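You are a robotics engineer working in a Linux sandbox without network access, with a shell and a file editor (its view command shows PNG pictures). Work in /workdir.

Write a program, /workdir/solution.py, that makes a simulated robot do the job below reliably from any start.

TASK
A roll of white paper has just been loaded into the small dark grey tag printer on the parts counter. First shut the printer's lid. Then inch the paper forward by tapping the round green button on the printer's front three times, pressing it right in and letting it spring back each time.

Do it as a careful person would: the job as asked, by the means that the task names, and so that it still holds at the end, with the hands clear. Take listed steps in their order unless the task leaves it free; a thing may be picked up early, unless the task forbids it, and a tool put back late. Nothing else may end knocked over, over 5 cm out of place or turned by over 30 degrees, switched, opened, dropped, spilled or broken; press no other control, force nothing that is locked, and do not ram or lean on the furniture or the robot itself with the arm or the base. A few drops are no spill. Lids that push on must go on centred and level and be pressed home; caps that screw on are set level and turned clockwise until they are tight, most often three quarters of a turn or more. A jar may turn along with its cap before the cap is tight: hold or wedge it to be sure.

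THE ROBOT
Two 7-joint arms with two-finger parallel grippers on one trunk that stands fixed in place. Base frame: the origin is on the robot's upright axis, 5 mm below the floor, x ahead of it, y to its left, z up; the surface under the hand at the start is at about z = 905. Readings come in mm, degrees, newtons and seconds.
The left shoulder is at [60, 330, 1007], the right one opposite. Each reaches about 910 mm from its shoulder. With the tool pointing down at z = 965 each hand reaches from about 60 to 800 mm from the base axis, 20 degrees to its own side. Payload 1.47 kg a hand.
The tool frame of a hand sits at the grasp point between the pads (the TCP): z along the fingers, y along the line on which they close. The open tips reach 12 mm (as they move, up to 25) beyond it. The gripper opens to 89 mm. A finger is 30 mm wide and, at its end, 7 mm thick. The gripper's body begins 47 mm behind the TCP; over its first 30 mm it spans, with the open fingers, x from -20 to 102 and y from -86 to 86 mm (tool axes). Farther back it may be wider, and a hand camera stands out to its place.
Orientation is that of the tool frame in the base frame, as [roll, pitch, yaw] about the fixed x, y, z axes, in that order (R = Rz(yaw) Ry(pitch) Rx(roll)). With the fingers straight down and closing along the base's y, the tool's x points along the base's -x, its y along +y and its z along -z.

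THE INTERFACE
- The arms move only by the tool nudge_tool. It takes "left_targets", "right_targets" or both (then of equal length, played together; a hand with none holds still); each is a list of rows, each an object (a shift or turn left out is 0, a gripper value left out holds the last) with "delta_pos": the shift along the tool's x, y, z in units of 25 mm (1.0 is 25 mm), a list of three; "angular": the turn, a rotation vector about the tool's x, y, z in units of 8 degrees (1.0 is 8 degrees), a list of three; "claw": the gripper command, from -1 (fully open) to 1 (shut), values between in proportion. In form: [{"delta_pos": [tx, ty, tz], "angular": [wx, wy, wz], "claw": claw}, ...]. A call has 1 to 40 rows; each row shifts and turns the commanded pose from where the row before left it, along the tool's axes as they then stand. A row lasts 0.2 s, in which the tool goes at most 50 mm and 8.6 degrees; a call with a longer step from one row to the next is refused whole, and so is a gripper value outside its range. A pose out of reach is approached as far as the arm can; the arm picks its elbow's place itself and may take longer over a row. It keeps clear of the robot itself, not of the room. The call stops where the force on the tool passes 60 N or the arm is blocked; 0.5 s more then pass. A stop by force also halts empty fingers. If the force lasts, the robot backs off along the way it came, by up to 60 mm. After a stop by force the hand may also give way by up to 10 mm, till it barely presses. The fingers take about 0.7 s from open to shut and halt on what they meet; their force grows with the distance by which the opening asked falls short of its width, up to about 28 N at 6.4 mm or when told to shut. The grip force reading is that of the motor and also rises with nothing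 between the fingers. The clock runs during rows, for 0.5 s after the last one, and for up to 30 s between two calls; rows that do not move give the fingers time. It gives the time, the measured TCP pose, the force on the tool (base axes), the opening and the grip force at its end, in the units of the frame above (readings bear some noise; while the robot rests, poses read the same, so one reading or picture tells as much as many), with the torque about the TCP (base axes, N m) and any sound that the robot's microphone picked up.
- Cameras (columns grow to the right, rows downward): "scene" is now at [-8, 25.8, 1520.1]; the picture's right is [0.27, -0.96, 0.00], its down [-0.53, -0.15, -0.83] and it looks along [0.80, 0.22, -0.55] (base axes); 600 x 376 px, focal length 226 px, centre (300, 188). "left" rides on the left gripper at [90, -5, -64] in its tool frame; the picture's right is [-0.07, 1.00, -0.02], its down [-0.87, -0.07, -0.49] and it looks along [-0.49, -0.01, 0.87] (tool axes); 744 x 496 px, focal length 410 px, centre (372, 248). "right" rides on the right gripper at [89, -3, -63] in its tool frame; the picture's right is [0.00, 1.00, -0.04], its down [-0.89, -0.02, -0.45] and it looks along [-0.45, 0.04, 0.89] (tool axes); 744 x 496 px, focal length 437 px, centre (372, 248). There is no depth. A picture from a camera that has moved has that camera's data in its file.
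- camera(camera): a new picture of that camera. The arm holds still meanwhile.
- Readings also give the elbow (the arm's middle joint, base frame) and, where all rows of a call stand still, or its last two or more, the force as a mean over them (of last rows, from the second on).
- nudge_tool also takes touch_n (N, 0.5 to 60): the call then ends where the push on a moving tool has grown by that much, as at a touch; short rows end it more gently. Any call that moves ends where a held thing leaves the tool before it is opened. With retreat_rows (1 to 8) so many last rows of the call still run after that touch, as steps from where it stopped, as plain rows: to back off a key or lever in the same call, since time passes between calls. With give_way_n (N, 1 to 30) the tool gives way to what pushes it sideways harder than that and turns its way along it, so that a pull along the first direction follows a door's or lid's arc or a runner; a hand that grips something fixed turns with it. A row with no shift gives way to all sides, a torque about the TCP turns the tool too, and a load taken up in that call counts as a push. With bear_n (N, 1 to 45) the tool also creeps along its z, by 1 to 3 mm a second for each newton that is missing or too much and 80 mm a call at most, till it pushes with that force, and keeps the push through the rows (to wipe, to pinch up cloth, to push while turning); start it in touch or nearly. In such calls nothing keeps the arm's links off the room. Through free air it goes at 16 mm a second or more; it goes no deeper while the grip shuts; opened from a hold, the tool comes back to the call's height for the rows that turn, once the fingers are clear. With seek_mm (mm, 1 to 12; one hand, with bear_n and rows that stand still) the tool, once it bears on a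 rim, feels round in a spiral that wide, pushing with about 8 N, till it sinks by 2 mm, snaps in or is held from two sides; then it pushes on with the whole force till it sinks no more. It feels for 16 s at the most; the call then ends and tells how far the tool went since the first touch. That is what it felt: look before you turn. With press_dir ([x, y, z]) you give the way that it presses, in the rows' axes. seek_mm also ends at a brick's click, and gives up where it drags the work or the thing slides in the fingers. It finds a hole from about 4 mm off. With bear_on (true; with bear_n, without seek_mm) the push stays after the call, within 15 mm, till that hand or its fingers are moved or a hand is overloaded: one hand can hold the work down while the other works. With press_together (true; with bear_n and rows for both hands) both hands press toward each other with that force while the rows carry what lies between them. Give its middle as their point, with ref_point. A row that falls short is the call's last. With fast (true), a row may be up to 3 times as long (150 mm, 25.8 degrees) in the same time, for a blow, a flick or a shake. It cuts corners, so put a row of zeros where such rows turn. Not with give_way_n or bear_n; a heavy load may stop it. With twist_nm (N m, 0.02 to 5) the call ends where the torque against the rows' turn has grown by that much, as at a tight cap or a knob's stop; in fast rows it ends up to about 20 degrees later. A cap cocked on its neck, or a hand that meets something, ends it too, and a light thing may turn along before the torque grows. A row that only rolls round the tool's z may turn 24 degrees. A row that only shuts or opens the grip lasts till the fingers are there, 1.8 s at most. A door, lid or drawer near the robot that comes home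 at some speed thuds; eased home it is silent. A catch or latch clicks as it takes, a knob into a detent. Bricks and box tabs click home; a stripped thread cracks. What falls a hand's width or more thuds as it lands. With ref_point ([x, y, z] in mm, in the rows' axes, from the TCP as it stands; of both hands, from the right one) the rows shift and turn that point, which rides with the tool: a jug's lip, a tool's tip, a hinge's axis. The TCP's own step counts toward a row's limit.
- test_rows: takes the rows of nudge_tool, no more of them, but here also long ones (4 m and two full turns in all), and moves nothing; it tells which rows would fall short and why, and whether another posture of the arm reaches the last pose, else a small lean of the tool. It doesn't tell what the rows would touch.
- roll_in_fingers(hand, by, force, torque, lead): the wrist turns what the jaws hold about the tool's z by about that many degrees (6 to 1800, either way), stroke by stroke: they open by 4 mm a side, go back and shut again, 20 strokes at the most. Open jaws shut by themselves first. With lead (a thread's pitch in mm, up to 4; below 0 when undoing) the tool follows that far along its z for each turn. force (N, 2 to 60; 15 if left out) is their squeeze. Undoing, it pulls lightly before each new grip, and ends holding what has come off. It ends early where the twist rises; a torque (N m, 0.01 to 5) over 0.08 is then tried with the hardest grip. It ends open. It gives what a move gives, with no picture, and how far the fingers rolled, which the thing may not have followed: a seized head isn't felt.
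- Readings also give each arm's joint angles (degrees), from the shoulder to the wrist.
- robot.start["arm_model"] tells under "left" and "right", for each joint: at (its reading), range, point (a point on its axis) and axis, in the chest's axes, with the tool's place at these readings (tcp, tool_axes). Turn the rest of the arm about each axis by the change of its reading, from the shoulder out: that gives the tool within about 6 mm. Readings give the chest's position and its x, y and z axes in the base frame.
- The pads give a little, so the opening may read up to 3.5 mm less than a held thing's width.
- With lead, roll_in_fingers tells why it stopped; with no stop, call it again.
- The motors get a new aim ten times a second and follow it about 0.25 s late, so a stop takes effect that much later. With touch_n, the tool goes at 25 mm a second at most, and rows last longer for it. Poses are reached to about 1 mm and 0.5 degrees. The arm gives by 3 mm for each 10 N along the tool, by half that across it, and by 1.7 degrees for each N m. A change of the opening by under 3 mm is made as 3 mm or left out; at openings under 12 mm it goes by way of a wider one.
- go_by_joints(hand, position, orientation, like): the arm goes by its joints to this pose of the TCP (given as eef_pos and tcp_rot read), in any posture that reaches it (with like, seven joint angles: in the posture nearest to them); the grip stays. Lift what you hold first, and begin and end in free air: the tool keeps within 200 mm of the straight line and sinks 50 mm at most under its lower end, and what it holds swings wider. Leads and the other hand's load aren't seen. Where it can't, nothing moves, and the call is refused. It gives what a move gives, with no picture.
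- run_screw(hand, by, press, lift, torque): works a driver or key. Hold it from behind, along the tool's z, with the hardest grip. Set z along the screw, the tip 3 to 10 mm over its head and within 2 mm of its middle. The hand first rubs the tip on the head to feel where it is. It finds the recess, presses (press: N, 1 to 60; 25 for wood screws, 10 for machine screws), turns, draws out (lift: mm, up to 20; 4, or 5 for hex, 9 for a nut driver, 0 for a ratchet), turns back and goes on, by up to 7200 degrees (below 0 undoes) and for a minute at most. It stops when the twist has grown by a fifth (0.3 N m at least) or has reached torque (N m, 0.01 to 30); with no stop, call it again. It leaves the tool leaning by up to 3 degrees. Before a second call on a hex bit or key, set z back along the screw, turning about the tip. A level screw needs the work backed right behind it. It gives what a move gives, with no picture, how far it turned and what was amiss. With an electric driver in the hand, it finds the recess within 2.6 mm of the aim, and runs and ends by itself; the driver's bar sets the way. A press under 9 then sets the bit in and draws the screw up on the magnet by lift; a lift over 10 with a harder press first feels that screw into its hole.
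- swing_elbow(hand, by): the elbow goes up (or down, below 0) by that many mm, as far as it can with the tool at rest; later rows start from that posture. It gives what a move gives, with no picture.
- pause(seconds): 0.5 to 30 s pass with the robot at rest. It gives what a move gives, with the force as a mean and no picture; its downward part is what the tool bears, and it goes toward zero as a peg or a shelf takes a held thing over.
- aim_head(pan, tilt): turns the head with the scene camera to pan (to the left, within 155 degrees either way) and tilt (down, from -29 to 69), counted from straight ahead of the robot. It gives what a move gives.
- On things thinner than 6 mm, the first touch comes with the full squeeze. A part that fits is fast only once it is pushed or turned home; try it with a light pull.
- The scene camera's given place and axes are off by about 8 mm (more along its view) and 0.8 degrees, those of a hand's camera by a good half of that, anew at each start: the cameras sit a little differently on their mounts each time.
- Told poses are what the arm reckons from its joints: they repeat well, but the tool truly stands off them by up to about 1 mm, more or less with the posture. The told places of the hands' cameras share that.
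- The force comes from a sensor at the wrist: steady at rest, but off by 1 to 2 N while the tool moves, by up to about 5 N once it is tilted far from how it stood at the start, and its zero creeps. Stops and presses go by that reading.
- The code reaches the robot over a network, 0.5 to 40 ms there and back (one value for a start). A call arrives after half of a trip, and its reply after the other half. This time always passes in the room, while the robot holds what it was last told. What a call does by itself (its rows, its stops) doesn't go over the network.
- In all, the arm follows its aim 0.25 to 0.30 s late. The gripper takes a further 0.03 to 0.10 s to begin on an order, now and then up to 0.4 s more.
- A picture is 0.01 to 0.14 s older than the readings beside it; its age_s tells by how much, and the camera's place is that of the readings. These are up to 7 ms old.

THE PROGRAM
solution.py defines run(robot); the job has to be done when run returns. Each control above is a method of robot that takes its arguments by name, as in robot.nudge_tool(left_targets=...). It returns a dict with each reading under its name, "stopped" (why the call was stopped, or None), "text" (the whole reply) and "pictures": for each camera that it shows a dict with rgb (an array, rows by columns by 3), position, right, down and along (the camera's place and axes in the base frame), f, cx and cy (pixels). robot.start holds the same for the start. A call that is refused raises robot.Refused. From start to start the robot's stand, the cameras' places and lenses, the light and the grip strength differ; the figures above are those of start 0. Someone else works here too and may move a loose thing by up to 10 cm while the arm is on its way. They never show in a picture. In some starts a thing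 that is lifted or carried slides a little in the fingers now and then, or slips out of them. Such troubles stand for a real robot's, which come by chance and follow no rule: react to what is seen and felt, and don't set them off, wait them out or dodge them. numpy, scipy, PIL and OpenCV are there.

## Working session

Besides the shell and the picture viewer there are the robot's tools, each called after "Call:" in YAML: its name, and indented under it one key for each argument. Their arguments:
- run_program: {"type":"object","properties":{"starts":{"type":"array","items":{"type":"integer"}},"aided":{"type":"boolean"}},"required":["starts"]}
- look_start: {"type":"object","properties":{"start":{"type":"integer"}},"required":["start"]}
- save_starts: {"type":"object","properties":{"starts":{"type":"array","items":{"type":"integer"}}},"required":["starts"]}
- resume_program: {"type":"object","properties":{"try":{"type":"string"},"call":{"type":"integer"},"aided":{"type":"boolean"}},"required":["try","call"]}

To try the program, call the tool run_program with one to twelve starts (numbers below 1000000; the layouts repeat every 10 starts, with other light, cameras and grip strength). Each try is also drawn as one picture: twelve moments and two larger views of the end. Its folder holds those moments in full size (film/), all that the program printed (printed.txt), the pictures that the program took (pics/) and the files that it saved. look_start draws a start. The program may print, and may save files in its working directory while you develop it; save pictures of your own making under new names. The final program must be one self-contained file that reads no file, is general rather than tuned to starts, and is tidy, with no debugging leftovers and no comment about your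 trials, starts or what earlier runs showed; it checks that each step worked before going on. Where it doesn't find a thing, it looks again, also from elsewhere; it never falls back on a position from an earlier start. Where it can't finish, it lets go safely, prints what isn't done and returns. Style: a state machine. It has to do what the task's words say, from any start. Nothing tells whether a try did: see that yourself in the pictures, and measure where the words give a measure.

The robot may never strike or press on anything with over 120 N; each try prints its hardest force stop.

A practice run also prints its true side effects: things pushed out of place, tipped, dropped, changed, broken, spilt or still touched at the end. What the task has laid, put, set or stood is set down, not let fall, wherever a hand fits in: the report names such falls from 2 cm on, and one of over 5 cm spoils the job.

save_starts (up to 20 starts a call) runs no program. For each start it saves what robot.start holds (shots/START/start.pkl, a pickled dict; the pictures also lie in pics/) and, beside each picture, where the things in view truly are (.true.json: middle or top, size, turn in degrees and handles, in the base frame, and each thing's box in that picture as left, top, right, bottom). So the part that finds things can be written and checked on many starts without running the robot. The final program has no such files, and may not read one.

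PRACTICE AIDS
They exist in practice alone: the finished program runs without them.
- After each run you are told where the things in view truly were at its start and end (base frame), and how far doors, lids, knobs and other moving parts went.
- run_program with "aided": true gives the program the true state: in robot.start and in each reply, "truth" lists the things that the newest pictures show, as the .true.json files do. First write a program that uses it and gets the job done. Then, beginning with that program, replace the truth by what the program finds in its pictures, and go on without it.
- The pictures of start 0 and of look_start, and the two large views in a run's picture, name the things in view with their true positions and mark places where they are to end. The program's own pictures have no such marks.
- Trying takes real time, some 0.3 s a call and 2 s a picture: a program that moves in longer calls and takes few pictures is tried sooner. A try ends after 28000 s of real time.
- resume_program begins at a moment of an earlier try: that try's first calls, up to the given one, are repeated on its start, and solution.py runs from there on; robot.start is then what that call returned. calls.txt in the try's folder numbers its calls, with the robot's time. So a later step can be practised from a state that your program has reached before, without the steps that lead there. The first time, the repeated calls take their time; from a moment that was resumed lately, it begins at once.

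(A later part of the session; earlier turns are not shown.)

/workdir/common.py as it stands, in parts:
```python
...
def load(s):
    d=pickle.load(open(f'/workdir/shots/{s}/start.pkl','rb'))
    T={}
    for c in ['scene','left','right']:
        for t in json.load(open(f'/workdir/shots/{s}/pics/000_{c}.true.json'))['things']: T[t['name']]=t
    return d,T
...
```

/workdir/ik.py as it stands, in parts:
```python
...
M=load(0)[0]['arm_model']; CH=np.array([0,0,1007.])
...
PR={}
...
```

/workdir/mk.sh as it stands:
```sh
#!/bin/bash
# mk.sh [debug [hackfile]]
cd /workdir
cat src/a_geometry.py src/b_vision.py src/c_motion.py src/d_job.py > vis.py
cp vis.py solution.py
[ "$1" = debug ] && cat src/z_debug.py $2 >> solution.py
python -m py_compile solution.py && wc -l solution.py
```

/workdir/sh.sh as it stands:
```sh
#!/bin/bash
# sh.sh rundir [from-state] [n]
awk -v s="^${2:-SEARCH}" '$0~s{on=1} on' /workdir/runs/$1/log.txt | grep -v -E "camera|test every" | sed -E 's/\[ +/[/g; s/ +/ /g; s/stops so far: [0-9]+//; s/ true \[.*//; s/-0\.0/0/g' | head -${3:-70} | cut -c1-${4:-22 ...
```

```bash
cd /workdir && cat src/a_geometry.py src/b_vision.py
```

```text
import itertools
from dataclasses import dataclass
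from enum import Enum, auto

import cv2
import numpy as np
from scipy.optimize import least_squares
from scipy.spatial.transform import Rotation

# ---------------------------------------------------------------------------
# The printer's shape (mm, degrees). Its frame has the origin at the foot of the
# front's middle, x into the printer, y to the left and z up. The lid's frame
# runs from the hinge to the free edge, to the left, and out of the lid's top.
# ---------------------------------------------------------------------------
BODY = ((1, -79.4, 1.6), (219.2, 79.4, 108.5))
TRAY = ((-120.4, -49.7, 1.6), (1, 49.7, 10.5))
LID = ((-0.8, -79.1, -4), (218.5, 79.1, 6.3))
TAB = ((218.5, -29.3, 0.3), (238.7, 29.3, 5.8))
HINGE = np.array([220.0, 0.0, 117.5])
BUTTON_FACE = np.array([-14.0, -50.0, 77.5])
BUTTON_MIDDLE = np.array([-8.3, -49.6, 79.3])
BUTTON_RADIUS = 11.5
BUTTON_TRAVEL = 4.0
LID_UPRIGHT = 92.0
COUNTER_ABOUT = 905.0

AHEAD = np.array([1.0, 0.0, 0.0])
UP = np.array([0.0, 0.0, 1.0])


def unit(vector):
    vector = np.asarray(vector, float)
    return vector / np.linalg.norm(vector)


def heading(azimuth, elevation=0.0):
    a, e = np.radians([azimuth, elevation])
    return np.array([np.cos(a) * np.cos(e), np.sin(a) * np.cos(e), np.sin(e)])


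def azimuth_of(vector):
    return float(np.degrees(np.arctan2(vector[1], vector[0])))


def tool_axes(fingers, camera_side):
    """Tool axes with z along `fingers` and x as near to `camera_side` as can be."""
    z = unit(fingers)
    x = unit(camera_side - z * (z @ camera_side))
    return np.column_stack([x, np.cross(z, x), z])


def lid_axes(angle):
    c, s = np.cos(np.radians(angle)), np.sin(np.radians(angle))
    return np.array([[-c, 0, s], [0, 1, 0], [s, 0, c]])


def lid_point(angle, local):
    """Points of the lid's frame in the printer's frame."""
    return HINGE + np.asarray(local, float) @ lid_axes(angle).T


@dataclass(frozen=True)
class Printer:
    """Where the printer stands in the base frame, and how far its lid is open."""
    x: float
    y: float
    z: float
    yaw: float
    lid: float

    @property
    def values(self):
        return np.array([self.x, self.y, self.z, self.yaw, self.lid])

    @property
    def axes(self):
        c, s = np.cos(np.radians(self.yaw)), np.sin(np.radians(self.yaw))
        return np.array([[c, -s, 0], [s, c, 0], [0, 0, 1]])

    def with_lid(self, angle):
        return Printer(self.x, self.y, self.z, self.yaw, angle)

    def to_base(self, local):
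        return self.values[:3] + np.asarray(local, float) @ self.axes.T

    def to_local(self, point):
        return (point - self.values[:3]) @ self.axes

    def pose(self, position, axes):
        """A tool pose of the printer's frame in the base frame."""
        return self.to_base(position), self.axes @ axes

    def place(self, local, on_lid):
        """Model points in the base frame; those marked `on_lid` are in the lid's frame."""
        return self.to_base(np.where(on_lid[:, None], lid_point(self.lid, local), local))

    def shift_from(self, other):
        corners = list(itertools.product(*zip(*BODY)))
        return np.linalg.norm(self.to_base(corners) - other.to_base(corners), axis=1).max()


# ---------------------------------------------------------------------------
# Seeing the printer: its outline is fitted to the edges in the pictures.
# ---------------------------------------------------------------------------
EDGE_WEAK, EDGE_FULL = 1.5, 5.0
ROUGH_PRINTER = np.array([200, 200, 12, 40, 30.0])
KNOWN_HEIGHT = np.array([200, 200, 0.3, 40, 30.0])
ROUGH_MOUNT = np.array([0.5, 0.5, 0.5, 4, 4, 5.0])
KNOWN_MOUNT = np.array([0.08, 0.08, 0.08, 0.6, 0.6, 0.6])


class Block:
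    """A box of the model, with points spread along its edges."""

    def __init__(self, span, on_lid, spacing=6.0):
        self.span, self.on_lid = np.array(span, float), on_lid
        self.corners = np.array(list(itertools.product(*self.span.T)))
        points, ways, faces = [], [], []
        for axis in range(3):
            a, b = (axis + 1) % 3, (axis + 2) % 3
            low, high = self.span[:, axis]
            for i, j in itertools.product((0, 1), repeat=2):
                for place in np.linspace(low + 4, high - 4, int((high - low) / spacing)):
                    point = np.empty(3)
                    point[[axis, a, b]] = place, self.span[i, a], self.span[j, b]
                    points.append(point)
                    ways.append(np.eye(3)[axis])
                    faces.append([np.eye(3)[a] * (2 * i - 1), np.eye(3)[b] * (2 * j - 1)])
        self.points, self.ways, self.faces = map(np.array, (points, ways, faces))

    def contour(self, eye):
        """The points and directions of the edges that bound the box as seen from `eye`."""
        facing = np.einsum('nkj,nj->nk', self.faces, eye - self.points) > 0
        rim = facing[:, 0] != facing[:, 1]
        return self.points[rim], self.ways[rim]


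BLOCKS = [Block(BODY, False), Block(TRAY, False), Block(LID, True), Block(TAB, True)]


@dataclass
class Outline:
    """Model points with their places and outward normals in a picture."""
    local: np.ndarray
    on_lid: np.ndarray
    pixels: np.ndarray
    normals: np.ndarray

    def only(self, keep):
        return Outline(self.local[keep], self.on_lid[keep], self.pixels[keep], self.normals[keep])


class View:
    """One picture. `mount` (rotation vector, shift) corrects the camera's told place."""

    def __init__(self, camera, picture):
        self.camera = camera
        self.position = np.array(picture['position'], float)
        self.axes = np.array([picture[k] for k in ('right', 'down', 'along')], float)
        self.focal = picture['f']
        self.centre = np.array([picture['cx'], picture['cy']]) - 0.5
        rgb = cv2.GaussianBlur(np.asarray(picture['rgb'], np.float32) / 255, (0, 0), 0.9)
        self.size = np.array(rgb.shape[1::-1])
        lab = cv2.cvtColor(rgb, cv2.COLOR_RGB2Lab)
        # Nearly everything round the printer is lighter or more colourful than it is.
        vivid = lab[..., 0] + 1.5 * np.hypot(lab[..., 1], lab[..., 2])
        self.slope = np.dstack([cv2.Sobel(vivid, cv2.CV_32F, *d) / 8 for d in ((1, 0), (0, 1))])
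        self.spots = self._green_spots(rgb)
        self.edges = self.button = None
        self.share = 0.0

    @staticmethod
    def _green_spots(rgb):
        """The middles and radii of the roundish, solid green patches."""
        red, green, blue = np.moveaxis(rgb, 2, 0)
        mask = (green - np.maximum(red, blue) > 0.05 + 0.15 * green).astype(np.uint8)
        spots = []
        for patch in cv2.findContours(mask, cv2.RETR_EXTERNAL, cv2.CHAIN_APPROX_NONE)[0]:
            m = cv2.moments(cv2.convexHull(patch))
            reach = cv2.minEnclosingCircle(patch)[1]
            if m['m00'] > max(6, 0.35 * np.pi * reach ** 2):
                spots.append((np.array([m['m10'], m['m01']]) / m['m00'],
                              np.sqrt(m['m00'] / np.pi) + 0.5))
        return spots

    def corrected(self, mount):
        turn = cv2.Rodrigues(np.radians(mount[:3]))[0]
        return self.position + mount[3:] @ self.axes, turn @ self.axes

    def project(self, points, mount):
        position, axes = self.corrected(mount)
        seen = (points - position) @ axes.T
        return self.centre + self.focal * seen[..., :2] / np.maximum(seen[..., 2:], 10.0)

    def outline(self, printer, mount):
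        """The part of the printer's silhouette that falls inside the picture."""
        eye = printer.to_local(self.position)
        parts, hulls = [], []
        for block in BLOCKS:
            points, ways = block.contour((eye - HINGE) @ lid_axes(printer.lid) if block.on_lid else eye)
            stack = np.vstack([points, points + ways, block.corners])
            on_lid = np.full(len(stack), block.on_lid)
            pixels, ahead, corners = np.split(
                self.project(printer.place(stack, on_lid), mount), [len(points), 2 * len(points)])
            normals = (ahead - pixels)[:, ::-1] * [1, -1]
            normals /= np.linalg.norm(normals, axis=1, keepdims=True) + 1e-9
            normals *= np.sign(np.sum(normals * (pixels - corners.mean(0)), 1, keepdims=True))
            parts.append((points, on_lid[:len(points)], pixels, normals))
            hulls.append(cv2.convexHull(corners.astype(np.float32))[:, 0])
        outline = Outline(*map(np.concatenate, zip(*parts)))
        keep = np.all((outline.pixels > 3) & (outline.pixels < self.size - 4), axis=1)
        beside = outline.pixels + 2.5 * outline.normals
        for hull in hulls:
            inward = (np.roll(hull, -1, 0) - hull)[:, ::-1] * [-1, 1]
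            keep &= np.any(np.einsum('nkj,kj->nk', beside[:, None] - hull, inward) < 0, axis=1)
        return outline.only(keep)

    def rise(self, pixels, normals):
        """How steeply the picture gets more vivid outward, at (points, trials, 2) places."""
        slope = cv2.remap(self.slope, pixels.astype(np.float32), None, cv2.INTER_LINEAR)
        rise = np.einsum('nkj,nj->nk', slope, normals)
        return np.where(rise > 0.88 * np.linalg.norm(slope, axis=2), rise, 0.0)

    def across(self, outline, offsets):
        return self.rise(outline.pixels[:, None] + offsets[:, None] * outline.normals[:, None],
                         outline.normals)

    def score(self, printer, mount, slack):
        """The share of the outline that has an edge within `slack` pixels."""
        outline = self.outline(printer, mount)
        if len(outline.pixels) < 40:
            return 0.0
        rise = self.across(outline, np.arange(-slack, slack + 0.1, 1.0))
        return float(np.minimum(rise.max(1) / EDGE_FULL, 1).mean())

    def match(self, printer, mount, slack):
        """Pairs the outline with the picture's edges, and the button with a green spot."""
        outline = self.outline(printer, mount)
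        self.edges, self.button, self.share = outline.only(slice(0)), None, 0.0
        if len(outline.pixels) < 40:
            return
        offsets = np.arange(-slack, slack + 0.1, 0.25)
        rise = self.across(outline, offsets)
        best = np.argmax(rise * (1 - 0.5 * (offsets / max(slack, 6)) ** 2), axis=1)
        peak = np.maximum(rise - 0.6 * rise[np.arange(len(best)), best, None], 0)
        peak *= np.abs(offsets - offsets[best, None]) <= 2
        offset = peak @ offsets / (peak.sum(1) + 1e-9)
        found = (rise.max(1) > EDGE_WEAK) & (best > 0) & (best < len(offsets) - 1)
        outline.pixels = outline.pixels + offset[:, None] * outline.normals
        self.edges = outline.only(found)
        self.share = float(np.mean(found & (np.abs(offset) < 1.5)))
        middle = printer.to_base(BUTTON_MIDDLE)
        expected, radius = self.project(middle, mount), self.button_size(middle)
        for pixel, size in self.spots:
            if np.linalg.norm(pixel - expected) < slack + 0.3 * radius and 0.75 < size / radius < 1.35:
                self.button = pixel

    def misfit(self, printer, mount):
        edges = self.edges
        pixels = self.project(printer.place(edges.local, edges.on_lid), mount)
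        errors = np.sum((pixels - edges.pixels) * edges.normals, axis=1)
        if self.button is None:
            return errors
        off = self.project(printer.to_base(BUTTON_MIDDLE), mount) - self.button
        return np.concatenate([errors, np.tile(off, 6)])

    def button_size(self, point):
        return BUTTON_RADIUS * self.focal / max((point - self.position) @ self.axes[2], 10.0)

    def guesses(self, height, lid, mount):
        """Printers that would have their button at one of the green spots, the best first."""
        position, axes = self.corrected(mount)
        ranked = []
        for pixel, size in self.spots:
            ray = np.append((pixel - self.centre) / self.focal, 1) @ axes
            if ray[2] > -0.1:
                continue
            point = position + ray * (height + BUTTON_MIDDLE[2] - position[2]) / ray[2]
            if not 0.55 < size / self.button_size(point) < 1.6:
                continue
            trials = []
            for yaw in azimuth_of(ray) + np.arange(-92, 93, 4):
                arm = Printer(0, 0, 0, yaw, lid).to_base(BUTTON_MIDDLE)
                trial = Printer(*(point - arm), yaw, lid)
                trials.append((self.score(trial, mount, self.focal / 90), trial))
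            ranked.append(max(trials, key=lambda t: t[0]))
        return [trial for _, trial in sorted(ranked, key=lambda t: -t[0])[:3]]

    def slid_mount(self, printer, mount):
        """The mount, tipped so that the body's outline lies best on the picture's edges."""
        outline = self.outline(printer, mount)
        outline = outline.only(~outline.on_lid)
        if len(outline.pixels) < 20:
            return mount
        steps = np.linspace(-0.07, 0.07, 31)
        tips = np.array(list(itertools.product(steps, steps)))
        rise = np.max([self.rise((outline.pixels + d * outline.normals)[:, None] + tips * self.focal,
                                 outline.normals) for d in (-2, 0, 2)], axis=0)
        right, down = np.degrees(tips[np.argmax(np.minimum(rise, EDGE_FULL).sum(0))])
        return mount + [-down, right, 0, 0, 0, 0]


def adjust(views, printer, mounts, prior):
    """Fits the printer and the mounts to the edges that the views have matched."""
    cameras = sorted({view.camera for view in views})
    start = np.concatenate([printer.values] + [mounts[c] for c in cameras])
    mean = np.concatenate([printer.values] + [prior.mounts[c] for c in cameras])
    mean[2] = prior.height
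    spread = np.concatenate([prior.printer_spread] + [prior.mount_spread(c) for c in cameras])

    def unpack(values):
        return Printer(*values[:5]), dict(zip(cameras, values[5:].reshape(-1, 6)))

    def errors(values):
        trial, trial_mounts = unpack(values)
        pixels = np.concatenate([v.misfit(trial, trial_mounts[v.camera]) for v in views])
        softened = np.sign(pixels) * np.sqrt(np.log1p(pixels ** 2))
        return np.concatenate([0.6 * softened, (values - mean) / spread])

    return unpack(least_squares(errors, start, x_scale='jac', max_nfev=25, ftol=1e-5).x)


class Sight:
    """Finds the printer in pictures, and learns the counter's height and the cameras' mounts."""

    def __init__(self):
        self.mounts = {camera: np.zeros(6) for camera in ('scene', 'left', 'right')}
        self.calibrated = set()
        self.height, self.printer_spread = COUNTER_ABOUT, ROUGH_PRINTER

    def mount_spread(self, camera):
        spread = KNOWN_MOUNT if camera in self.calibrated else ROUGH_MOUNT
        return spread * (1.8 if camera == 'scene' else 1.0)

    def _settle(self, view, printer, mount):
        for slack in (10, 6, 4, 3):
            if slack in (10, 4):
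                angles = [printer.lid, *np.arange(0, 106, 1.5)]
                printer = max(map(printer.with_lid, angles),
                              key=lambda p: view.score(p, mount, slack / 2 - 1))
            view.match(printer, mount, slack)
            printer, mounts = adjust([view], printer, {view.camera: mount}, self)
            mount = mounts[view.camera]
        view.match(printer, mount, 3)
        return view.share, printer, mount

    def locate(self, view, expected=None):
        """The printer as this one picture shows it, or None."""
        mount = self.mounts[view.camera]
        fits = []
        for guess, guess_mount in self._guesses(view, expected, mount):
            fits.append(self._settle(view, guess, guess_mount))
            if view.share > 0.7 and view.button is not None:
                break
        if not fits:
            return None
        _, printer, mount = max(fits, key=lambda fit: fit[0])
        view.match(printer, mount, 3)
        return printer if view.share > (0.52 if view.button is None else 0.45) else None

    def _guesses(self, view, expected, mount):
        if expected is not None:
            yield expected, mount
            yield expected, view.slid_mount(expected, mount)
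        for guess in view.guesses(self.height, expected.lid if expected else LID_UPRIGHT, mount):
            yield guess, mount

    def calibrate(self, views, printer, felt_height=None):
        """Fits one printer to located views from several sides; None if they disagree."""
        if felt_height is None:
            self.printer_spread = ROUGH_PRINTER
        else:
            self.height, self.printer_spread = felt_height, KNOWN_HEIGHT
        self.calibrated = set()
        self.mounts = {camera: np.zeros(6) for camera in self.mounts}
        shares = [view.share for view in views]
        mounts = self.mounts
        for _ in range(3):
            printer, mounts = adjust(views, printer, mounts, self)
        for view in views:
            view.match(printer, mounts[view.camera], 3)
        if any(view.share < 0.75 * share for view, share in zip(views, shares)):
            return None
        printer, mounts = adjust(views, printer, mounts, self)
        self.mounts.update(mounts)
        self.calibrated = set(mounts)
        self.height, self.printer_spread = printer.z, KNOWN_HEIGHT
        return printer
```

```bash
cd /workdir && ls runs | tail -8; for d in runs/015_*; do echo $d; cat $d/printed.txt; done; ./sh.sh $(basename runs/015_*7) LOWER_LID 75 200 | sed 's/, the hardest at 60 N//'
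```

```text
011_start26
011_start7
012_start12
012_start7
013_start12
014_start12
015_start12
015_start7
runs/015_start12
cal [ 1.8 -0.2 -6.7 -0.1 -0.5]
AIM: the right hand can't reach its place
cal [ 2.7 -0.3 -3.2  0.3  0. ]
cal [ 0.2  0.3  1.8  0.  -0.4]
Done: the lid is shut and the button was tapped 3 times.
runs/015_start7
cal [ 1.1 -1.5 -1.2  0.1 -0.1]
LATCH_LID: the left arm stopped: stopped in row 26 (left hand): the force on the tool passed its limit at 60 N (the readings are from after the stop); the commanded pose is now the measured one
cal [ 2.5 -2.1 -3.   0.2  0. ]
cal [-1.5 -1.5  1.4  0.4  0.4]
Done: the lid is shut and the button was tapped 3 times.
LOWER_LID
 nu l 35.4 tcp [67. 4.2 316.6] F [-0.9 -1. 2. ] Fo [0 0 0] J [36, 16, -19, 74, 28, 58, -38] lid 38.4 btn 0
 locate 0.95 btn True [1.9 -1. -1.2 0.1 0.2] 0.1s
 nu l 42.8 tcp [-6.3 4. 168.5] F [-1. -1. 2.6] Fo [0 1 0] J [40, 2, -14, 114, 32, 30, -46] lid 4.3 btn 0
LATCH_LID
 nu l 45.9 tcp [-6.3 3.9 173. ] F [-1.1 -0.8 2.5] Fo [0 1 0] J [40, 2, -14, 114, 31, 30, -46] lid 2.6 btn 0 a touch in row 9; it went on from row 16
 nu l 50.4 tcp [-5.9 4.2 170.3] F [-1. -0.9 2.2] Fo [0 0 0] J [40, 1, -12, 116, 34, 28, -48] lid 2.6 btn 0 a touch in row 16; it went on from row 24
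 nu l 56.0 tcp [-8.7 5.1 150.8] F [-2.5 -0.9 4.1] Fo [0 0 0] J [39, 1, -10, 120, 43, 21, -58] lid 0 btn 0 heard: click  stopped in row 26 (left hand): the force on the tool passed
RECOVER
 nu l 59.9 tcp [-28.9 240.8 337. ] F [-1. -1.1 4.3] Fo [0 0 0] J [38, -31, -36, 124, 48, 42, -77] lid 0 btn 0 
SEARCH
 locate 0.79 btn True [-1.2 -12.2 -1.1 0.1 16.4] 0.2s
SURVEY
 go l 61.9 tcp [-221.9 193.6 411.9] F [-1. 0.1 1.3] Fo [0 0 0] J [30, -31, 0, 95, -8, 95, -121] lid 0 btn 0 
 go r 63.6 tcp [-255.4 -204.6 411.3] F [0. 0.4 0.1] Fo [0 0 1] J [30, -31, 0, 95, -7, 95, -121] lid 0 btn 0 
 nu r 65.8 tcp [-265.5 -179.4 379.3] F [0.1 0.5 0.5] Fo [-1 0 1] J [52, -46, -11, 114, -15, 79, -169] lid 0 btn 0 
 locate 0.94 btn True [1.2 -0.5 -1.1 0.2 0. ] 0.1s
 nu l 67.9 tcp [-186.1 116.2 329. ] F [-0.4 0.3 2.4] Fo [0 0 0] J [43, -39, -4, 124, -18, 60, -154] lid 0 btn 0 
 locate 0.92 btn True [2.1 -2.8 -1.1 0.2 0. ] 0.1s
 nu l 74.0 tcp [-77.1 207.2 339.1] F [-1. -0.4 4.3] Fo [0 1 0] J [28, -40, -17, 137, 45, 27, -62] lid 0 btn 0 
 locate 0.78 btn False [2. -1. -1.4 0.3 -0.2] 0.8s
 calibrate [0.94, 0.92, 0.79] [2.5 -2.1 -3. 0.2 0. ] felt (None,) [0.1 -0. 0.2 -2.6 1. -0.3] [0.3 0.2 0.2 -4.2 1.6 -6.7]
 locate 0.94 btn True [2.9 -3.4 -3. 0.1 -0.1] 0.1s
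LOWER_LID
 nu l 78.0 tcp [-2.8 3.6 201.9] F [-1.1 -0.5 2.9] Fo [0 1 0] J [28, 1, -2, 110, 27, 35, -42] lid 0 btn 0 
 locate 0.87 btn True [2.9 -3.2 -3. 0.1 -0.1] 0.1s
 nu l 80.8 tcp [-5.1 3.3 166.8] F [-0.9 -0.8 2.5] Fo [0 0 0] J [28, 2, -2, 114, 30, 30, -45] lid 0 btn 0 
LATCH_LID
 nu l 84.6 tcp [-5.4 3.4 162.7] F [-0.8 -0.5 2. ] Fo [0 0 0] J [28, 2, -1, 115, 31, 29, -46] lid 0 btn 0 a touch in row 13; it went on from row 17 
 nu l 89.2 tcp [-5.2 3.8 162.5] F [-1. -1. 1.8] Fo [0 0 0] J [28, 2, -1, 115, 31, 29, -45] lid 0 btn 0 a touch in row 16; it went on from row 24 
 nu l 95.1 tcp [-5.9 3. 161.5] F [-1.2 -0.9 2.6] Fo [0 0 0] J [27, 2, 0, 117, 35, 24, -50] lid 0 btn 0 a touch in row 23; it went on from row 34 
 nu l 101.4 tcp [-5.8 4.4 161.1] F [-0.9 -0.7 2.1] Fo [1 0 0] J [27, 1, 2, 120, 42, 19, -57] lid 0 btn 0 a touch in row 25; it went on from row 37 
 nu l 102.5 tcp [-5. 3.4 207.3] F [-1.1 -0.7 2.2] Fo [0 1 0] J [25, 1, 1, 109, 26, 35, -40] lid 0 btn 0 
 locate 0.88 btn True [3.2 -3.4 -3. 0.1 -0.2] 0.1s
STEADY
 nu l 105.6 tcp [125.2 3.7 156. ] F [-1.5 -1.3 2.1] Fo [1 1 0] J [15, 30, 2, 76, 36, 52, -66] lid 0 btn 0 
 nu l 107.1 tcp [123.7 4.6 152. ] F [0.8 -1.8 20.6] Fo [0 1 0] J [14, 29, 3, 79, 38, 48, -68] lid 0 btn 0 
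 nu l 108.3 tcp [123.1 4.7 151.8] F [4.6 -1.4 29.7] Fo [0 1 0] J [14, 28, 4, 81, 39, 46, -69] lid 0 btn 0 
 nu l 109.0 tcp [123.1 4.7 151.8] F [7. -2.4 32.1] Fo [0 1 0] J [14, 28, 4, 81, 39, 46, -69] lid 0 btn 0 
 nu l 109.7 tcp [123.1 4.7 151.8] F [6.6 -2.2 32.4] Fo [0 0 0] J [14, 28, 4, 81, 39, 46, -69] lid 0 btn 0 
 nu l 110.5 tcp [123.1 4.7 151.8] F [6.4 -2.2 32.3] Fo [0 0 0] J [14, 28, 4, 81, 39, 46, -69] lid 0 btn 0 
 nu l 111.2 tcp [123. 4.7 151.8] F [6.5 -2.1 32.1] Fo [0 0 0] J [14, 28, 4, 81, 39, 46, -69] lid 0 btn 0 
AIM
 nu r 111.9 tcp [-259. -174.4 376.9] F [0.1 0.5 -0.2] Fo [6 -2 33] J [55, -45, -12, 114, -16, 79, -168] lid 0 btn 0 
 locate 0.87 btn True [3.4 -2.9 -3. 0. -0. ] 0.1s
 nu r 118.8 tcp [-127.4 -82.9 286.5] F [0.3 1.1 0.2] Fo [7 -2 32] J [16, -31, 15, 137, 3, 18, 6] lid 0 btn 0 
 locate 0.89 btn True [-0.3 2.5 -2.8 0.2 1.1] 0.2s
 calibrate [0.87, 0.88] [-1.5 -1.5 1.4 0.4 0.4] felt (np.float64(894.9463390546609),) [0. 0. 0. 0. 0. 0.] [0.5 -0.2 0.3 -3. 2.1 -10.3]
 nu r 120.8 tcp [-107.6 -47.2 263.9] F [0.7 0.3 -0.7] Fo [6 -1 32] J [-8, -1, 55, 95, -33, 76, 42] lid 0 btn 0 
 nu r 123.5 tcp [-63.5 -45.5 94.1] F [0.2 0.7 -0.2] Fo [7 -2 31] J [-3, 14, 51, 109, -52, 60, 61] lid 0 btn 0 
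 nu r 125.5 tcp [-45. -45.9 93.8] F [-0.1 0.6 -0.4] Fo [6 -2 31] J [-2, 17, 49, 106, -53, 62, 60] lid 0 btn 0 
TAP
 nu r 126.2 tcp [-40.1 -46.1 94.1] F [-0. 0.7 -0.4] Fo [7 -2 31] J [-2, 18, 49, 104, -54, 62, 60] lid 0 btn 0 
 nu r 126.9 tcp [-38.8 -46. 93.3] F [-2.4 0.5 -0.3] Fo [7 -2 31] J [-2, 18, 49, 104, -54, 62, 60] lid 0 btn 0 
 nu r 127.7 tcp [-38.7 -45.7 93.3] F [-6. -1. 0.2] Fo [7 -2 31] J [-1, 18, 49, 104, -54, 62, 60] lid 0 btn 0.3 
 nu r 128.4 tcp [-37.6 -45.7 93.6] F [-8.5 -1.8 0.7] Fo [7 -2 31] J [-1, 19, 49, 104, -54, 63, 60] lid 0 btn 1.1 
 nu r 129.1 tcp [-36.5 -45.5 93.5] F [-12.1 -1.9 1.1] Fo [8 -3 31] J [-1, 19, 49, 103, -54, 63, 60] lid 0 btn 2.1 
 nu r 129.8 tcp [-36. -45.2 93.6] F [-13.7 -2.1 1.2] Fo [7 -2 31] J [-1, 19, 48, 103, -54, 63, 60] lid 0 btn 2.7 heard: click 
 nu r 130.8 tcp [-34.1 -44.8 93.7] F [-29.2 -7.3 4.9] Fo [9 -3 30] J [0, 20, 48, 102, -54, 64, 59] lid 0 btn 4.0 
 nu r 131.7 tcp [-45. -47.2 92.7] F [0.1 0.6 -0.5] Fo [7 -2 31] J [-2, 17, 49, 106, -53, 61, 60] lid 0 btn 0 
TAP
 nu r 133.1 tcp [-34.2 -45.7 93.3] F [-30.5 -8.7 5.6] Fo [8 -2 30] J [0, 20, 48, 102, -54, 64, 59] lid 0 btn 4.0 heard: click 
 nu r 134.0 tcp [-45.5 -47.1 93.3] F [0.1 0.8 -0.2] Fo [6 -2 31] J [-1, 16, 48, 106, -53, 61, 60] lid 0 btn 0 
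TAP
 nu r 135.3 tcp [-34.2 -44.9 92.6] F [-29.3 -7.5 5.1] Fo [8 -2 30] J [-1, 20, 50, 102, -55, 64, 60] lid 0 btn 4.0 heard: click 
 nu r 136.2 tcp [-45.2 -47.2 92. ] F [0.3 0.8 -0.6] Fo [5 -2 31] J [-3, 17, 50, 106, -54, 62, 61] lid 0 btn 0 
CLEAR
 nu r 140.0 tcp [-126. -83.2 288.1] F [0.4 1.3 0.1] Fo [7 -2 31] J [13, -32, 18, 137, 7, 19, 3] lid 0 btn 0 
 nu l 141.3 tcp [125.9 3.1 155.1] F [-1.3 -1.6 2.2] Fo [0 1 0] J [14, 30, 3, 75, 36, 52, -65] lid 0 btn 0 
 nu l 145.6 tcp [-78.5 207. 338.9] F [-0.9 -0.4 4.1] Fo [0 1 0] J [9, -38, -4, 135, 60, 36, -71] lid 0 btn 0 
 locate 0.92 btn True [-1.7 -1.3 1.4 0.4 0.9] 0.1s
```

```bash
cd /workdir && cat ik.py common.py t1.py; ls
```

```text
from common import *
from vis import *
np.set_printoptions(precision=0,suppress=True,linewidth=200)
M=load(0)[0]['arm_model']; CH=np.array([0,0,1007.])
def fk(h,q):
    m=M[h];R=np.eye(3);t=np.zeros(3);pts=[]
    for a,p,ax,qq in zip(m['at'],m['point'],m['axis'],q):
        p=np.array(p);pts.append(R@p+t+CH)
        r=cv2.Rodrigues(np.radians(qq-a)*unit(ax))[0]
        t=t+R@(p-r@p);R=R@r
    return R@m['tcp']+t+CH,R@np.array(m['tool_axes']).T,np.array(pts)
def ik(h,p,Q,q0,j3=None):
    lo,hi=np.array(M[h]['range']).T
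    def e(q):
        a,A,_=fk(h,q)
        return np.concatenate([a-p,300*Rotation.from_matrix(A@Q.T).as_rotvec(),[0.02*(q[2]-(q0[2] if j3 is None else j3))]])
    r=least_squares(e,np.clip(q0,lo+1,hi-1),bounds=(lo,hi),max_nfev=60)
    return r.x,np.linalg.norm(r.fun[:6])
PR={}
for s in range(10):
    d,T=load(s);o,R,yaw=true_frame(T);PR[s]=Printer(*o,np.degrees(yaw),0)
if __name__=='__main__':
    for s in (0,4,8,2,6):
        P=PR[s]
        for az,el in ((-30,-50),(-15,-50),(-30,-60)):
            Q=tool_axes(heading(az,el),np.array([1.,0,0]))
            p=P.to_base(BUTTON_FACE-Q@[12,0,25])
            for j3 in (-20,0,20,40):
                q,e=ik('right',p,P.axes@Q,np.array([30,10,j3,100,-60,50,90.]))
                pts=fk('right',q)[2]
                print(s,az,el,q,round(e,1),'elbow',P.to_local(pts[3]),'wrist',P.to_local(pts[4]),P.to_local(pts[6]))
import pickle,json,numpy as np,cv2
def load(s):
    d=pickle.load(open(f'/workdir/shots/{s}/start.pkl','rb'))
    T={}
    for c in ['scene','left','right']:
        for t in json.load(open(f'/workdir/shots/{s}/pics/000_{c}.true.json'))['things']: T[t['name']]=t
    return d,T
def proj(p,X):
    X=np.asarray(X,float)-p['position']
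    z=X@p['along']
    return np.stack([p['cx']+p['f']*(X@p['right'])/z,p['cy']+p['f']*(X@p['down'])/z],-1)
def true_frame(T):
    b=np.array(T['print button']['handles'][0]);p=np.array(T['printer lid']['pivot'])
    d=p-b; yaw=np.arctan2(d[1],d[0])-np.arctan2(50,234)
    R=np.array([[np.cos(yaw),-np.sin(yaw),0],[np.sin(yaw),np.cos(yaw),0],[0,0,1]])
    # origin: foot of the front's middle (button face plane), x into the printer
    o=((b-R@[-14,-50,77.5])+(p-R@[220,0,117.5]))/2
    return o,R,yaw
def rect(p,o,ex,ey,xr,yr,res):
    xs=np.arange(xr[0],xr[1],res);ys=np.arange(yr[0],yr[1],res)
    X=o+xs[None,:,None]*ex+ys[:,None,None]*ey
    q=proj(p,X).astype(np.float32)
    return cv2.remap(p['rgb'],q[...,0],q[...,1],cv2.INTER_CUBIC)
from common import *
import vis,time,sys
np.set_printoptions(precision=1,suppress=True,linewidth=200)
for s in map(int,sys.argv[1:]):
    d,T=load(s);o,R,yaw=true_frame(T);tr=np.array([*o,np.degrees(yaw),T['printer lid']['now']])
    out=[]
    t=time.time()
    for c in ['scene','left','right']:
        v=vis.View(c,d['pictures'][c]);p=vis.Sight().locate(v)
        out.append(f"{c[0]} {v.share:.2f}{'b' if v.button is not None else ' '} "+(str(np.round(p.values-tr).astype(int)) if p else 'None').ljust(22))
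    print(str(s).rjust(3),' | '.join(out),f'{time.time()-t:.1f}s')
__pycache__
base.py
common.py
ik.py
mine
mk.sh
old_aided.py
ov.py
pics
runs
sh.sh
shots
solution.py
src
start0
t1.py
t2.py
t3.py
t4.py
vis.py
```

```bash
cd /workdir && ./sh.sh 015_start12 SEARCH 75 190 | sed 's/, the hardest at 60 N//'; grep -A1 "test " runs/015_start12/log.txt | grep -v "every" | grep test | cut -c1-300
```

```text
SEARCH
 locate 0.83 btn True [5. -14.3 3. -0.3 -0.6] 0.2s
SURVEY
 go l 6.1 tcp [-90.6 401.8 409.9] F [-0. -0.3 0. ] Fo [0 0 0] J [31, -31, -1, 95, -8, 96, -120] lid 95.0 btn 0
 go r 7.9 tcp [-401.2 148.8 410.3] F [-0.1 -0.2 0.4] Fo [0 0 0] J [30, -31, 0, 95, -7, 95, -121] lid 95.0 btn 0
 nu r 10.3 tcp [-290.7 101.2 403.8] F [-0.3 0. 0.9] Fo [0 0 0] J [75, -28, -34, 94, -19, 77, -175] lid 95.0 btn 0
 locate 0.73 btn True [12.2 8.4 2.8 0. -2.8] 0.3s
 nu l 12.2 tcp [-76.3 240.5 332.7] F [-0.3 0.2 -0.2] Fo [0 0 1] J [36, -20, 0, 108, -23, 61, -140] lid 95.0 btn 0
 locate 0.71 btn True [0.3 -0.8 -2.9 0.1 0.1] 0.3s
 nu l 19.2 tcp [-30.4 239.7 336.9] F [0.3 0.4 0. ] Fo [0 0 1] J [2, -32, 17, 135, -39, 13, 51] lid 95.0 btn 0
 locate 0.61 btn False [-0. 1.8 1.1 0.4 -0.1] 0.5s
 calibrate [0.69, 0.71, 0.6] [1.8 -0.2 -6.7 -0.1 -0.5] felt (None,) [0.2 -0. -0.7 1.3 -0.6 2.6] [0.4 0.3 0.2 2.4 -6.8 -6.6]
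 locate 0.72 btn True [3.3 2.1 -6.7 0.1 -2.2] 0.2s
HOOK_LID
 nu l 22.6 tcp [166.5 134.4 315.6] F [0. -0.2 -0.1] Fo [0 0 1] J [-36, 9, 41, 98, -97, 1, 84] lid 95.0 btn 0
 locate 0.73 btn True [3.2 1.9 -6.7 0.1 -2.1] 0.2s
 nu l 27.4 tcp [220.7 59.8 290.6] F [-0. -0.1 0.1] Fo [0 0 1] J [-26, 31, 40, 79, -95, 10, 71] lid 95.0 btn 0
 nu l 35.5 tcp [62.7 74.8 205.3] F [0.4 0. 0. ] Fo [0 0 1] J [-28, 18, 53, 102, -70, 26, 8] lid 36.9 btn 0
 nu l 37.6 tcp [36. 126.3 259.7] F [-0.1 0.1 0. ] Fo [0 0 1] J [-42, -4, 60, 113, -32, 18, -16] lid 36.8 btn 0
 locate 0.86 btn True [2. 0.3 -6.5 0. -0. ] 0.1s
LOWER_LID
 nu l 41.6 tcp [62.1 4.6 305.7] F [0.5 0. -0.7] Fo [0 0 1] J [4, 43, 49, 42, -53, 70, 32] lid 36.8 btn 0
 locate 0.86 btn True [2. 0.3 -6.5 0. -0.1] 0.1s
 nu l 49.6 tcp [-7.5 4.1 163.8] F [0.2 0.4 0.5] Fo [0 0 1] J [-5, 35, 49, 79, -59, 49, 56] lid 3.0 btn 0
LATCH_LID
 nu l 52.5 tcp [-7. 3.7 171. ] F [0.2 0. -0.3] Fo [0 0 1] J [-5, 35, 48, 78, -58, 50, 54] lid 0 btn 0 a touch in row 8; it went on from row 17 heard: click
 nu l 54.1 tcp [-7.1 4. 202.2] F [0.2 0.1 0. ] Fo [0 0 1] J [-4, 34, 49, 74, -56, 54, 51] lid 0 btn 0
 locate 0.64 btn True [2.7 1.6 -6.6 0.2 0. ] 0.9s
STEADY
 nu l 58.9 tcp [123.6 4.6 152.7] F [0.2 0.3 0.3] Fo [0 0 1] J [-18, 47, 55, 70, -51, 42, 21] lid 0 btn 0
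 nu l 60.5 tcp [122.7 5.7 152.6] F [3.7 3.4 22.9] Fo [0 0 1] J [-19, 46, 54, 73, -52, 39, 22] lid 0 btn 0
 nu l 61.5 tcp [122.4 6.1 152.4] F [7. 2.3 29.7] Fo [0 0 1] J [-19, 45, 54, 74, -52, 37, 24] lid 0 btn 0
 nu l 62.2 tcp [122.5 6.3 152. ] F [8.8 -2.9 30. ] Fo [0 0 1] J [-20, 45, 54, 75, -53, 37, 24] lid 0 btn 0
 nu l 63.0 tcp [122.5 6.1 152. ] F [7. 2.5 31. ] Fo [0 0 1] J [-19, 45, 54, 75, -52, 37, 24] lid 0 btn 0
 nu l 63.8 tcp [122.5 6.1 152. ] F [8.4 -0.3 30. ] Fo [0 0 1] J [-20, 45, 54, 75, -52, 37, 24] lid 0 btn 0
 nu l 64.6 tcp [122.5 6.1 152. ] F [8.8 -0.3 30.2] Fo [0 0 1] J [-19, 45, 54, 75, -52, 37, 24] lid 0 btn 0
AIM
 nu r 66.2 tcp [-286. 101.8 393.7] F [-0.2 -0. 0.5] Fo [8 0 30] J [78, -29, -36, 96, -20, 76, -176] lid 0 btn 0
 locate 0.67 btn True [1.8 1. -6.6 0.1 0. ] 0.9s
 test right hand would fall short: row 6 (row 6: the arm is stretched; short by 5.0 mm and 7.0 degrees; another posture of the arm reaches the last pose)
 test right hand would fall short: row 6, 7 (row 6: the arm is stretched; short by 10.0 mm and 14.0 degrees; another posture of the arm reaches the last pose)
 test right hand would fall short: row 6, 7 (row 6: the arm is stretched; short by 10.0 mm and 14.0 degrees; another posture of the arm reaches the last pose)
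RECOVER
 nu l 68.3 tcp [123. 3.9 152.9] F [0.4 0.2 0.5] Fo [0 0 0] J [-18, 46, 54, 70, -49, 42, 20] lid 0 btn 0
 nu l 72.3 tcp [-31.3 238.7 336.7] F [0.2 0.3 -0.1] Fo [0 0 1] J [-115, 35, 152, 129, -80, 41, 75] lid 0 btn 0
SEARCH
 locate 0.59 btn True [7.3 -15.3 -6.7 0. 3.6] 1.0s
SURVEY
 go l 78.8 tcp [-92.5 401.9 410.7] F [0.3 -0.1 -0.2] Fo [0 0 1] J [29, -31, 0, 95, -7, 95, -121] lid 0 btn 0
 go r 80.7 tcp [-402.2 147. 410.1] F [-0.1 -0.6 0.7] Fo [0 0 0] J [30, -31, 0, 95, -8, 96, -121] lid 0 btn 0
 nu r 83.7 tcp [-280. 130.4 373.7] F [-0. -0.1 0.8] Fo [0 0 0] J [46, -25, -12, 103, -8, 69, -175] lid 0 btn 0
 locate 0.79 btn True [1.5 0.4 -6.5 0.1 -0.2] 0.3s
 nu l 85.8 tcp [-50.3 269.6 323.3] F [0.5 0.3 0.1] Fo [0 0 1] J [38, -27, -8, 116, -19, 55, -155] lid 0 btn 0
 locate 0.84 btn True [-1.4 1. -6.2 -0.5 0.3] 0.1s
 nu l 93.0 tcp [-77.3 212.8 333.8] F [0. 0.3 -0.4] Fo [0 0 1] J [14, -25, 19, 125, -59, 36, 77] lid 0 btn 0
 locate 0.68 btn False [0.2 0.4 -6.3 -0.1 1. ] 0.3s
 calibrate [0.8, 0.86, 0.82] [2.7 -0.3 -3.2 0.3 0. ] felt (None,) [0. -0.3 -0.1 0. 0.3 6.1] [0. 0.2 0.2 0.1 -0.9 -6.5]
 locate 0.80 btn True [2.7 -0.5 -3.2 0.3 -0.2] 0.2s
STEADY
 nu l 99.3 tcp [124.8 6.1 155.4] F [0.9 0.2 0.1] Fo [0 0 0] J [5, 35, 14, 74, -10, 32, 2] lid 0 btn 0
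 nu l 100.9 tcp [124.2 6.1 152.4] F [3.1 1. 16.8] Fo [0 0 1] J [6, 34, 14, 77, -10, 29, 2] lid 0 btn 0
 nu l 102.1 tcp [123.7 6.6 152.1] F [5.5 -0. 25.8] Fo [0 0 1] J [6, 33, 13, 78, -11, 26, 3] lid 0 btn 0
 nu l 102.8 tcp [123.6 6.5 152.1] F [5.2 2. 25.9] Fo [0 0 1] J [6, 33, 13, 78, -11, 27, 3] lid 0 btn 0
 nu l 103.6 tcp [123.5 6.6 152.1] F [7. -0.1 25.8] Fo [0 0 1] J [6, 33, 13, 78, -11, 26, 3] lid 0 btn 0
 nu l 104.4 tcp [123.5 6.6 152.1] F [6.8 -0.1 25.7] Fo [0 0 0] J [6, 33, 13, 78, -11, 26, 3] lid 0 btn 0
 nu l 105.2 tcp [123.5 6.6 152.1] F [6.7 -0.2 25.8] Fo [0 0 1] J [6, 33, 13, 78, -11, 26, 3] lid 0 btn 0
AIM
 nu r 106.8 tcp [-273.8 133.3 376.3] F [-0.2 -0. 0.7] Fo [7 0 26] J [49, -24, -14, 102, -8, 70, -175] lid 0 btn 0
 locate 0.74 btn True [3.1 -0. -3.2 0.3 -0.2] 0.2s
 test right hand would fall short: row 6 (row 6: the arm is stretched; short by 5.0 mm and 6.0 degrees; another posture of the arm reaches the last pose)
 test right hand would fall short: row 6 (row 6: the arm is stretched; short by 5.0 mm and 6.0 degrees; another posture of the arm reaches the last pose)
 nu r 113.1 tcp [-147.7 -42.8 287.6] F [-0.1 0.1 0.9] Fo [6 0 26] J [26, 4, -16, 98, 53, 44, -69] lid 0 btn 0
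 locate 0.76 btn True [0.6 3.9 -3.1 -0.1 0.7] 0.1s
 calibrate [0.75, 0.77] [0.2 0.3 1.8 0. -0.4] felt (np.float64(896.3494379815953),) [0. 0. 0. 0. 0. 0.] [0.3 0.3 0.3 2.8 -0.9 -8.8]
 nu r 114.7 tcp [-107.3 -45.7 264.7] F [-0.7 -0.3 0.8] Fo [7 -1 26] J [40, 16, -24, 81, 10, 49, -41] lid 0 btn 0
    test right hand would fall short: row 6 (row 6: the arm is stretched; short by 5.0 mm and 7.0 degrees; another posture of the arm reaches the last pose)
    test right hand would fall short: row 6, 7 (row 6: the arm is stretched; short by 10.0 mm and 14.0 degrees; another posture of the arm reaches the last pose)
    test right hand would fall short: row 6, 7 (row 6: the arm is stretched; short by 10.0 mm and 14.0 degrees; another posture of the arm reaches the last pose)
    test right hand would fall short: row 6 (row 6: the arm is stretched; short by 5.0 mm and 6.0 degrees; another posture of the arm reaches the last pose)
    test right hand would fall short: row 6 (row 6: the arm is stretched; short by 5.0 mm and 6.0 degrees; another posture of the arm reaches the last pose)
```

```bash
cd /workdir && ./mk.sh debug && python -c "
from ik import *
for s in range(10): print(s, PR[s].values, load(s)[1]['printer lid']['now'])
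print(M['right']['range']); print(M['left']['range'])
"; nproc
```

```text
895 solution.py
0 [541.  43. 904.  -3.   0.] 95.0
1 [562.  60. 890.   1.   0.] 88.5
2 [729.  16. 894.  51.   0.] 95.0
3 [610.  70. 910.   5.   0.] 88.9
4 [622.  84. 900.   3.   0.] 87.8
5 [608.  56. 896.  -1.   0.] 89.0
6 [641.  33. 892.  46.   0.] 95.0
7 [597.  26. 894.   5.   0.] 95.0
8 [581.  77. 908.  -7.   0.] 95.0
9 [588.  42. 902.  -4.   0.] 92.4
[[-175.0, 175.0], [-116.0, 118.0], [-175.0, 175.0], [-3.0, 181.0], [-175.0, 175.0], [-95.0, 178.0], [-175.0, 175.0]]
[[-175.0, 175.0], [-116.0, 118.0], [-175.0, 175.0], [-3.0, 181.0], [-175.0, 175.0], [-95.0, 178.0], [-175.0, 175.0]]
2
```

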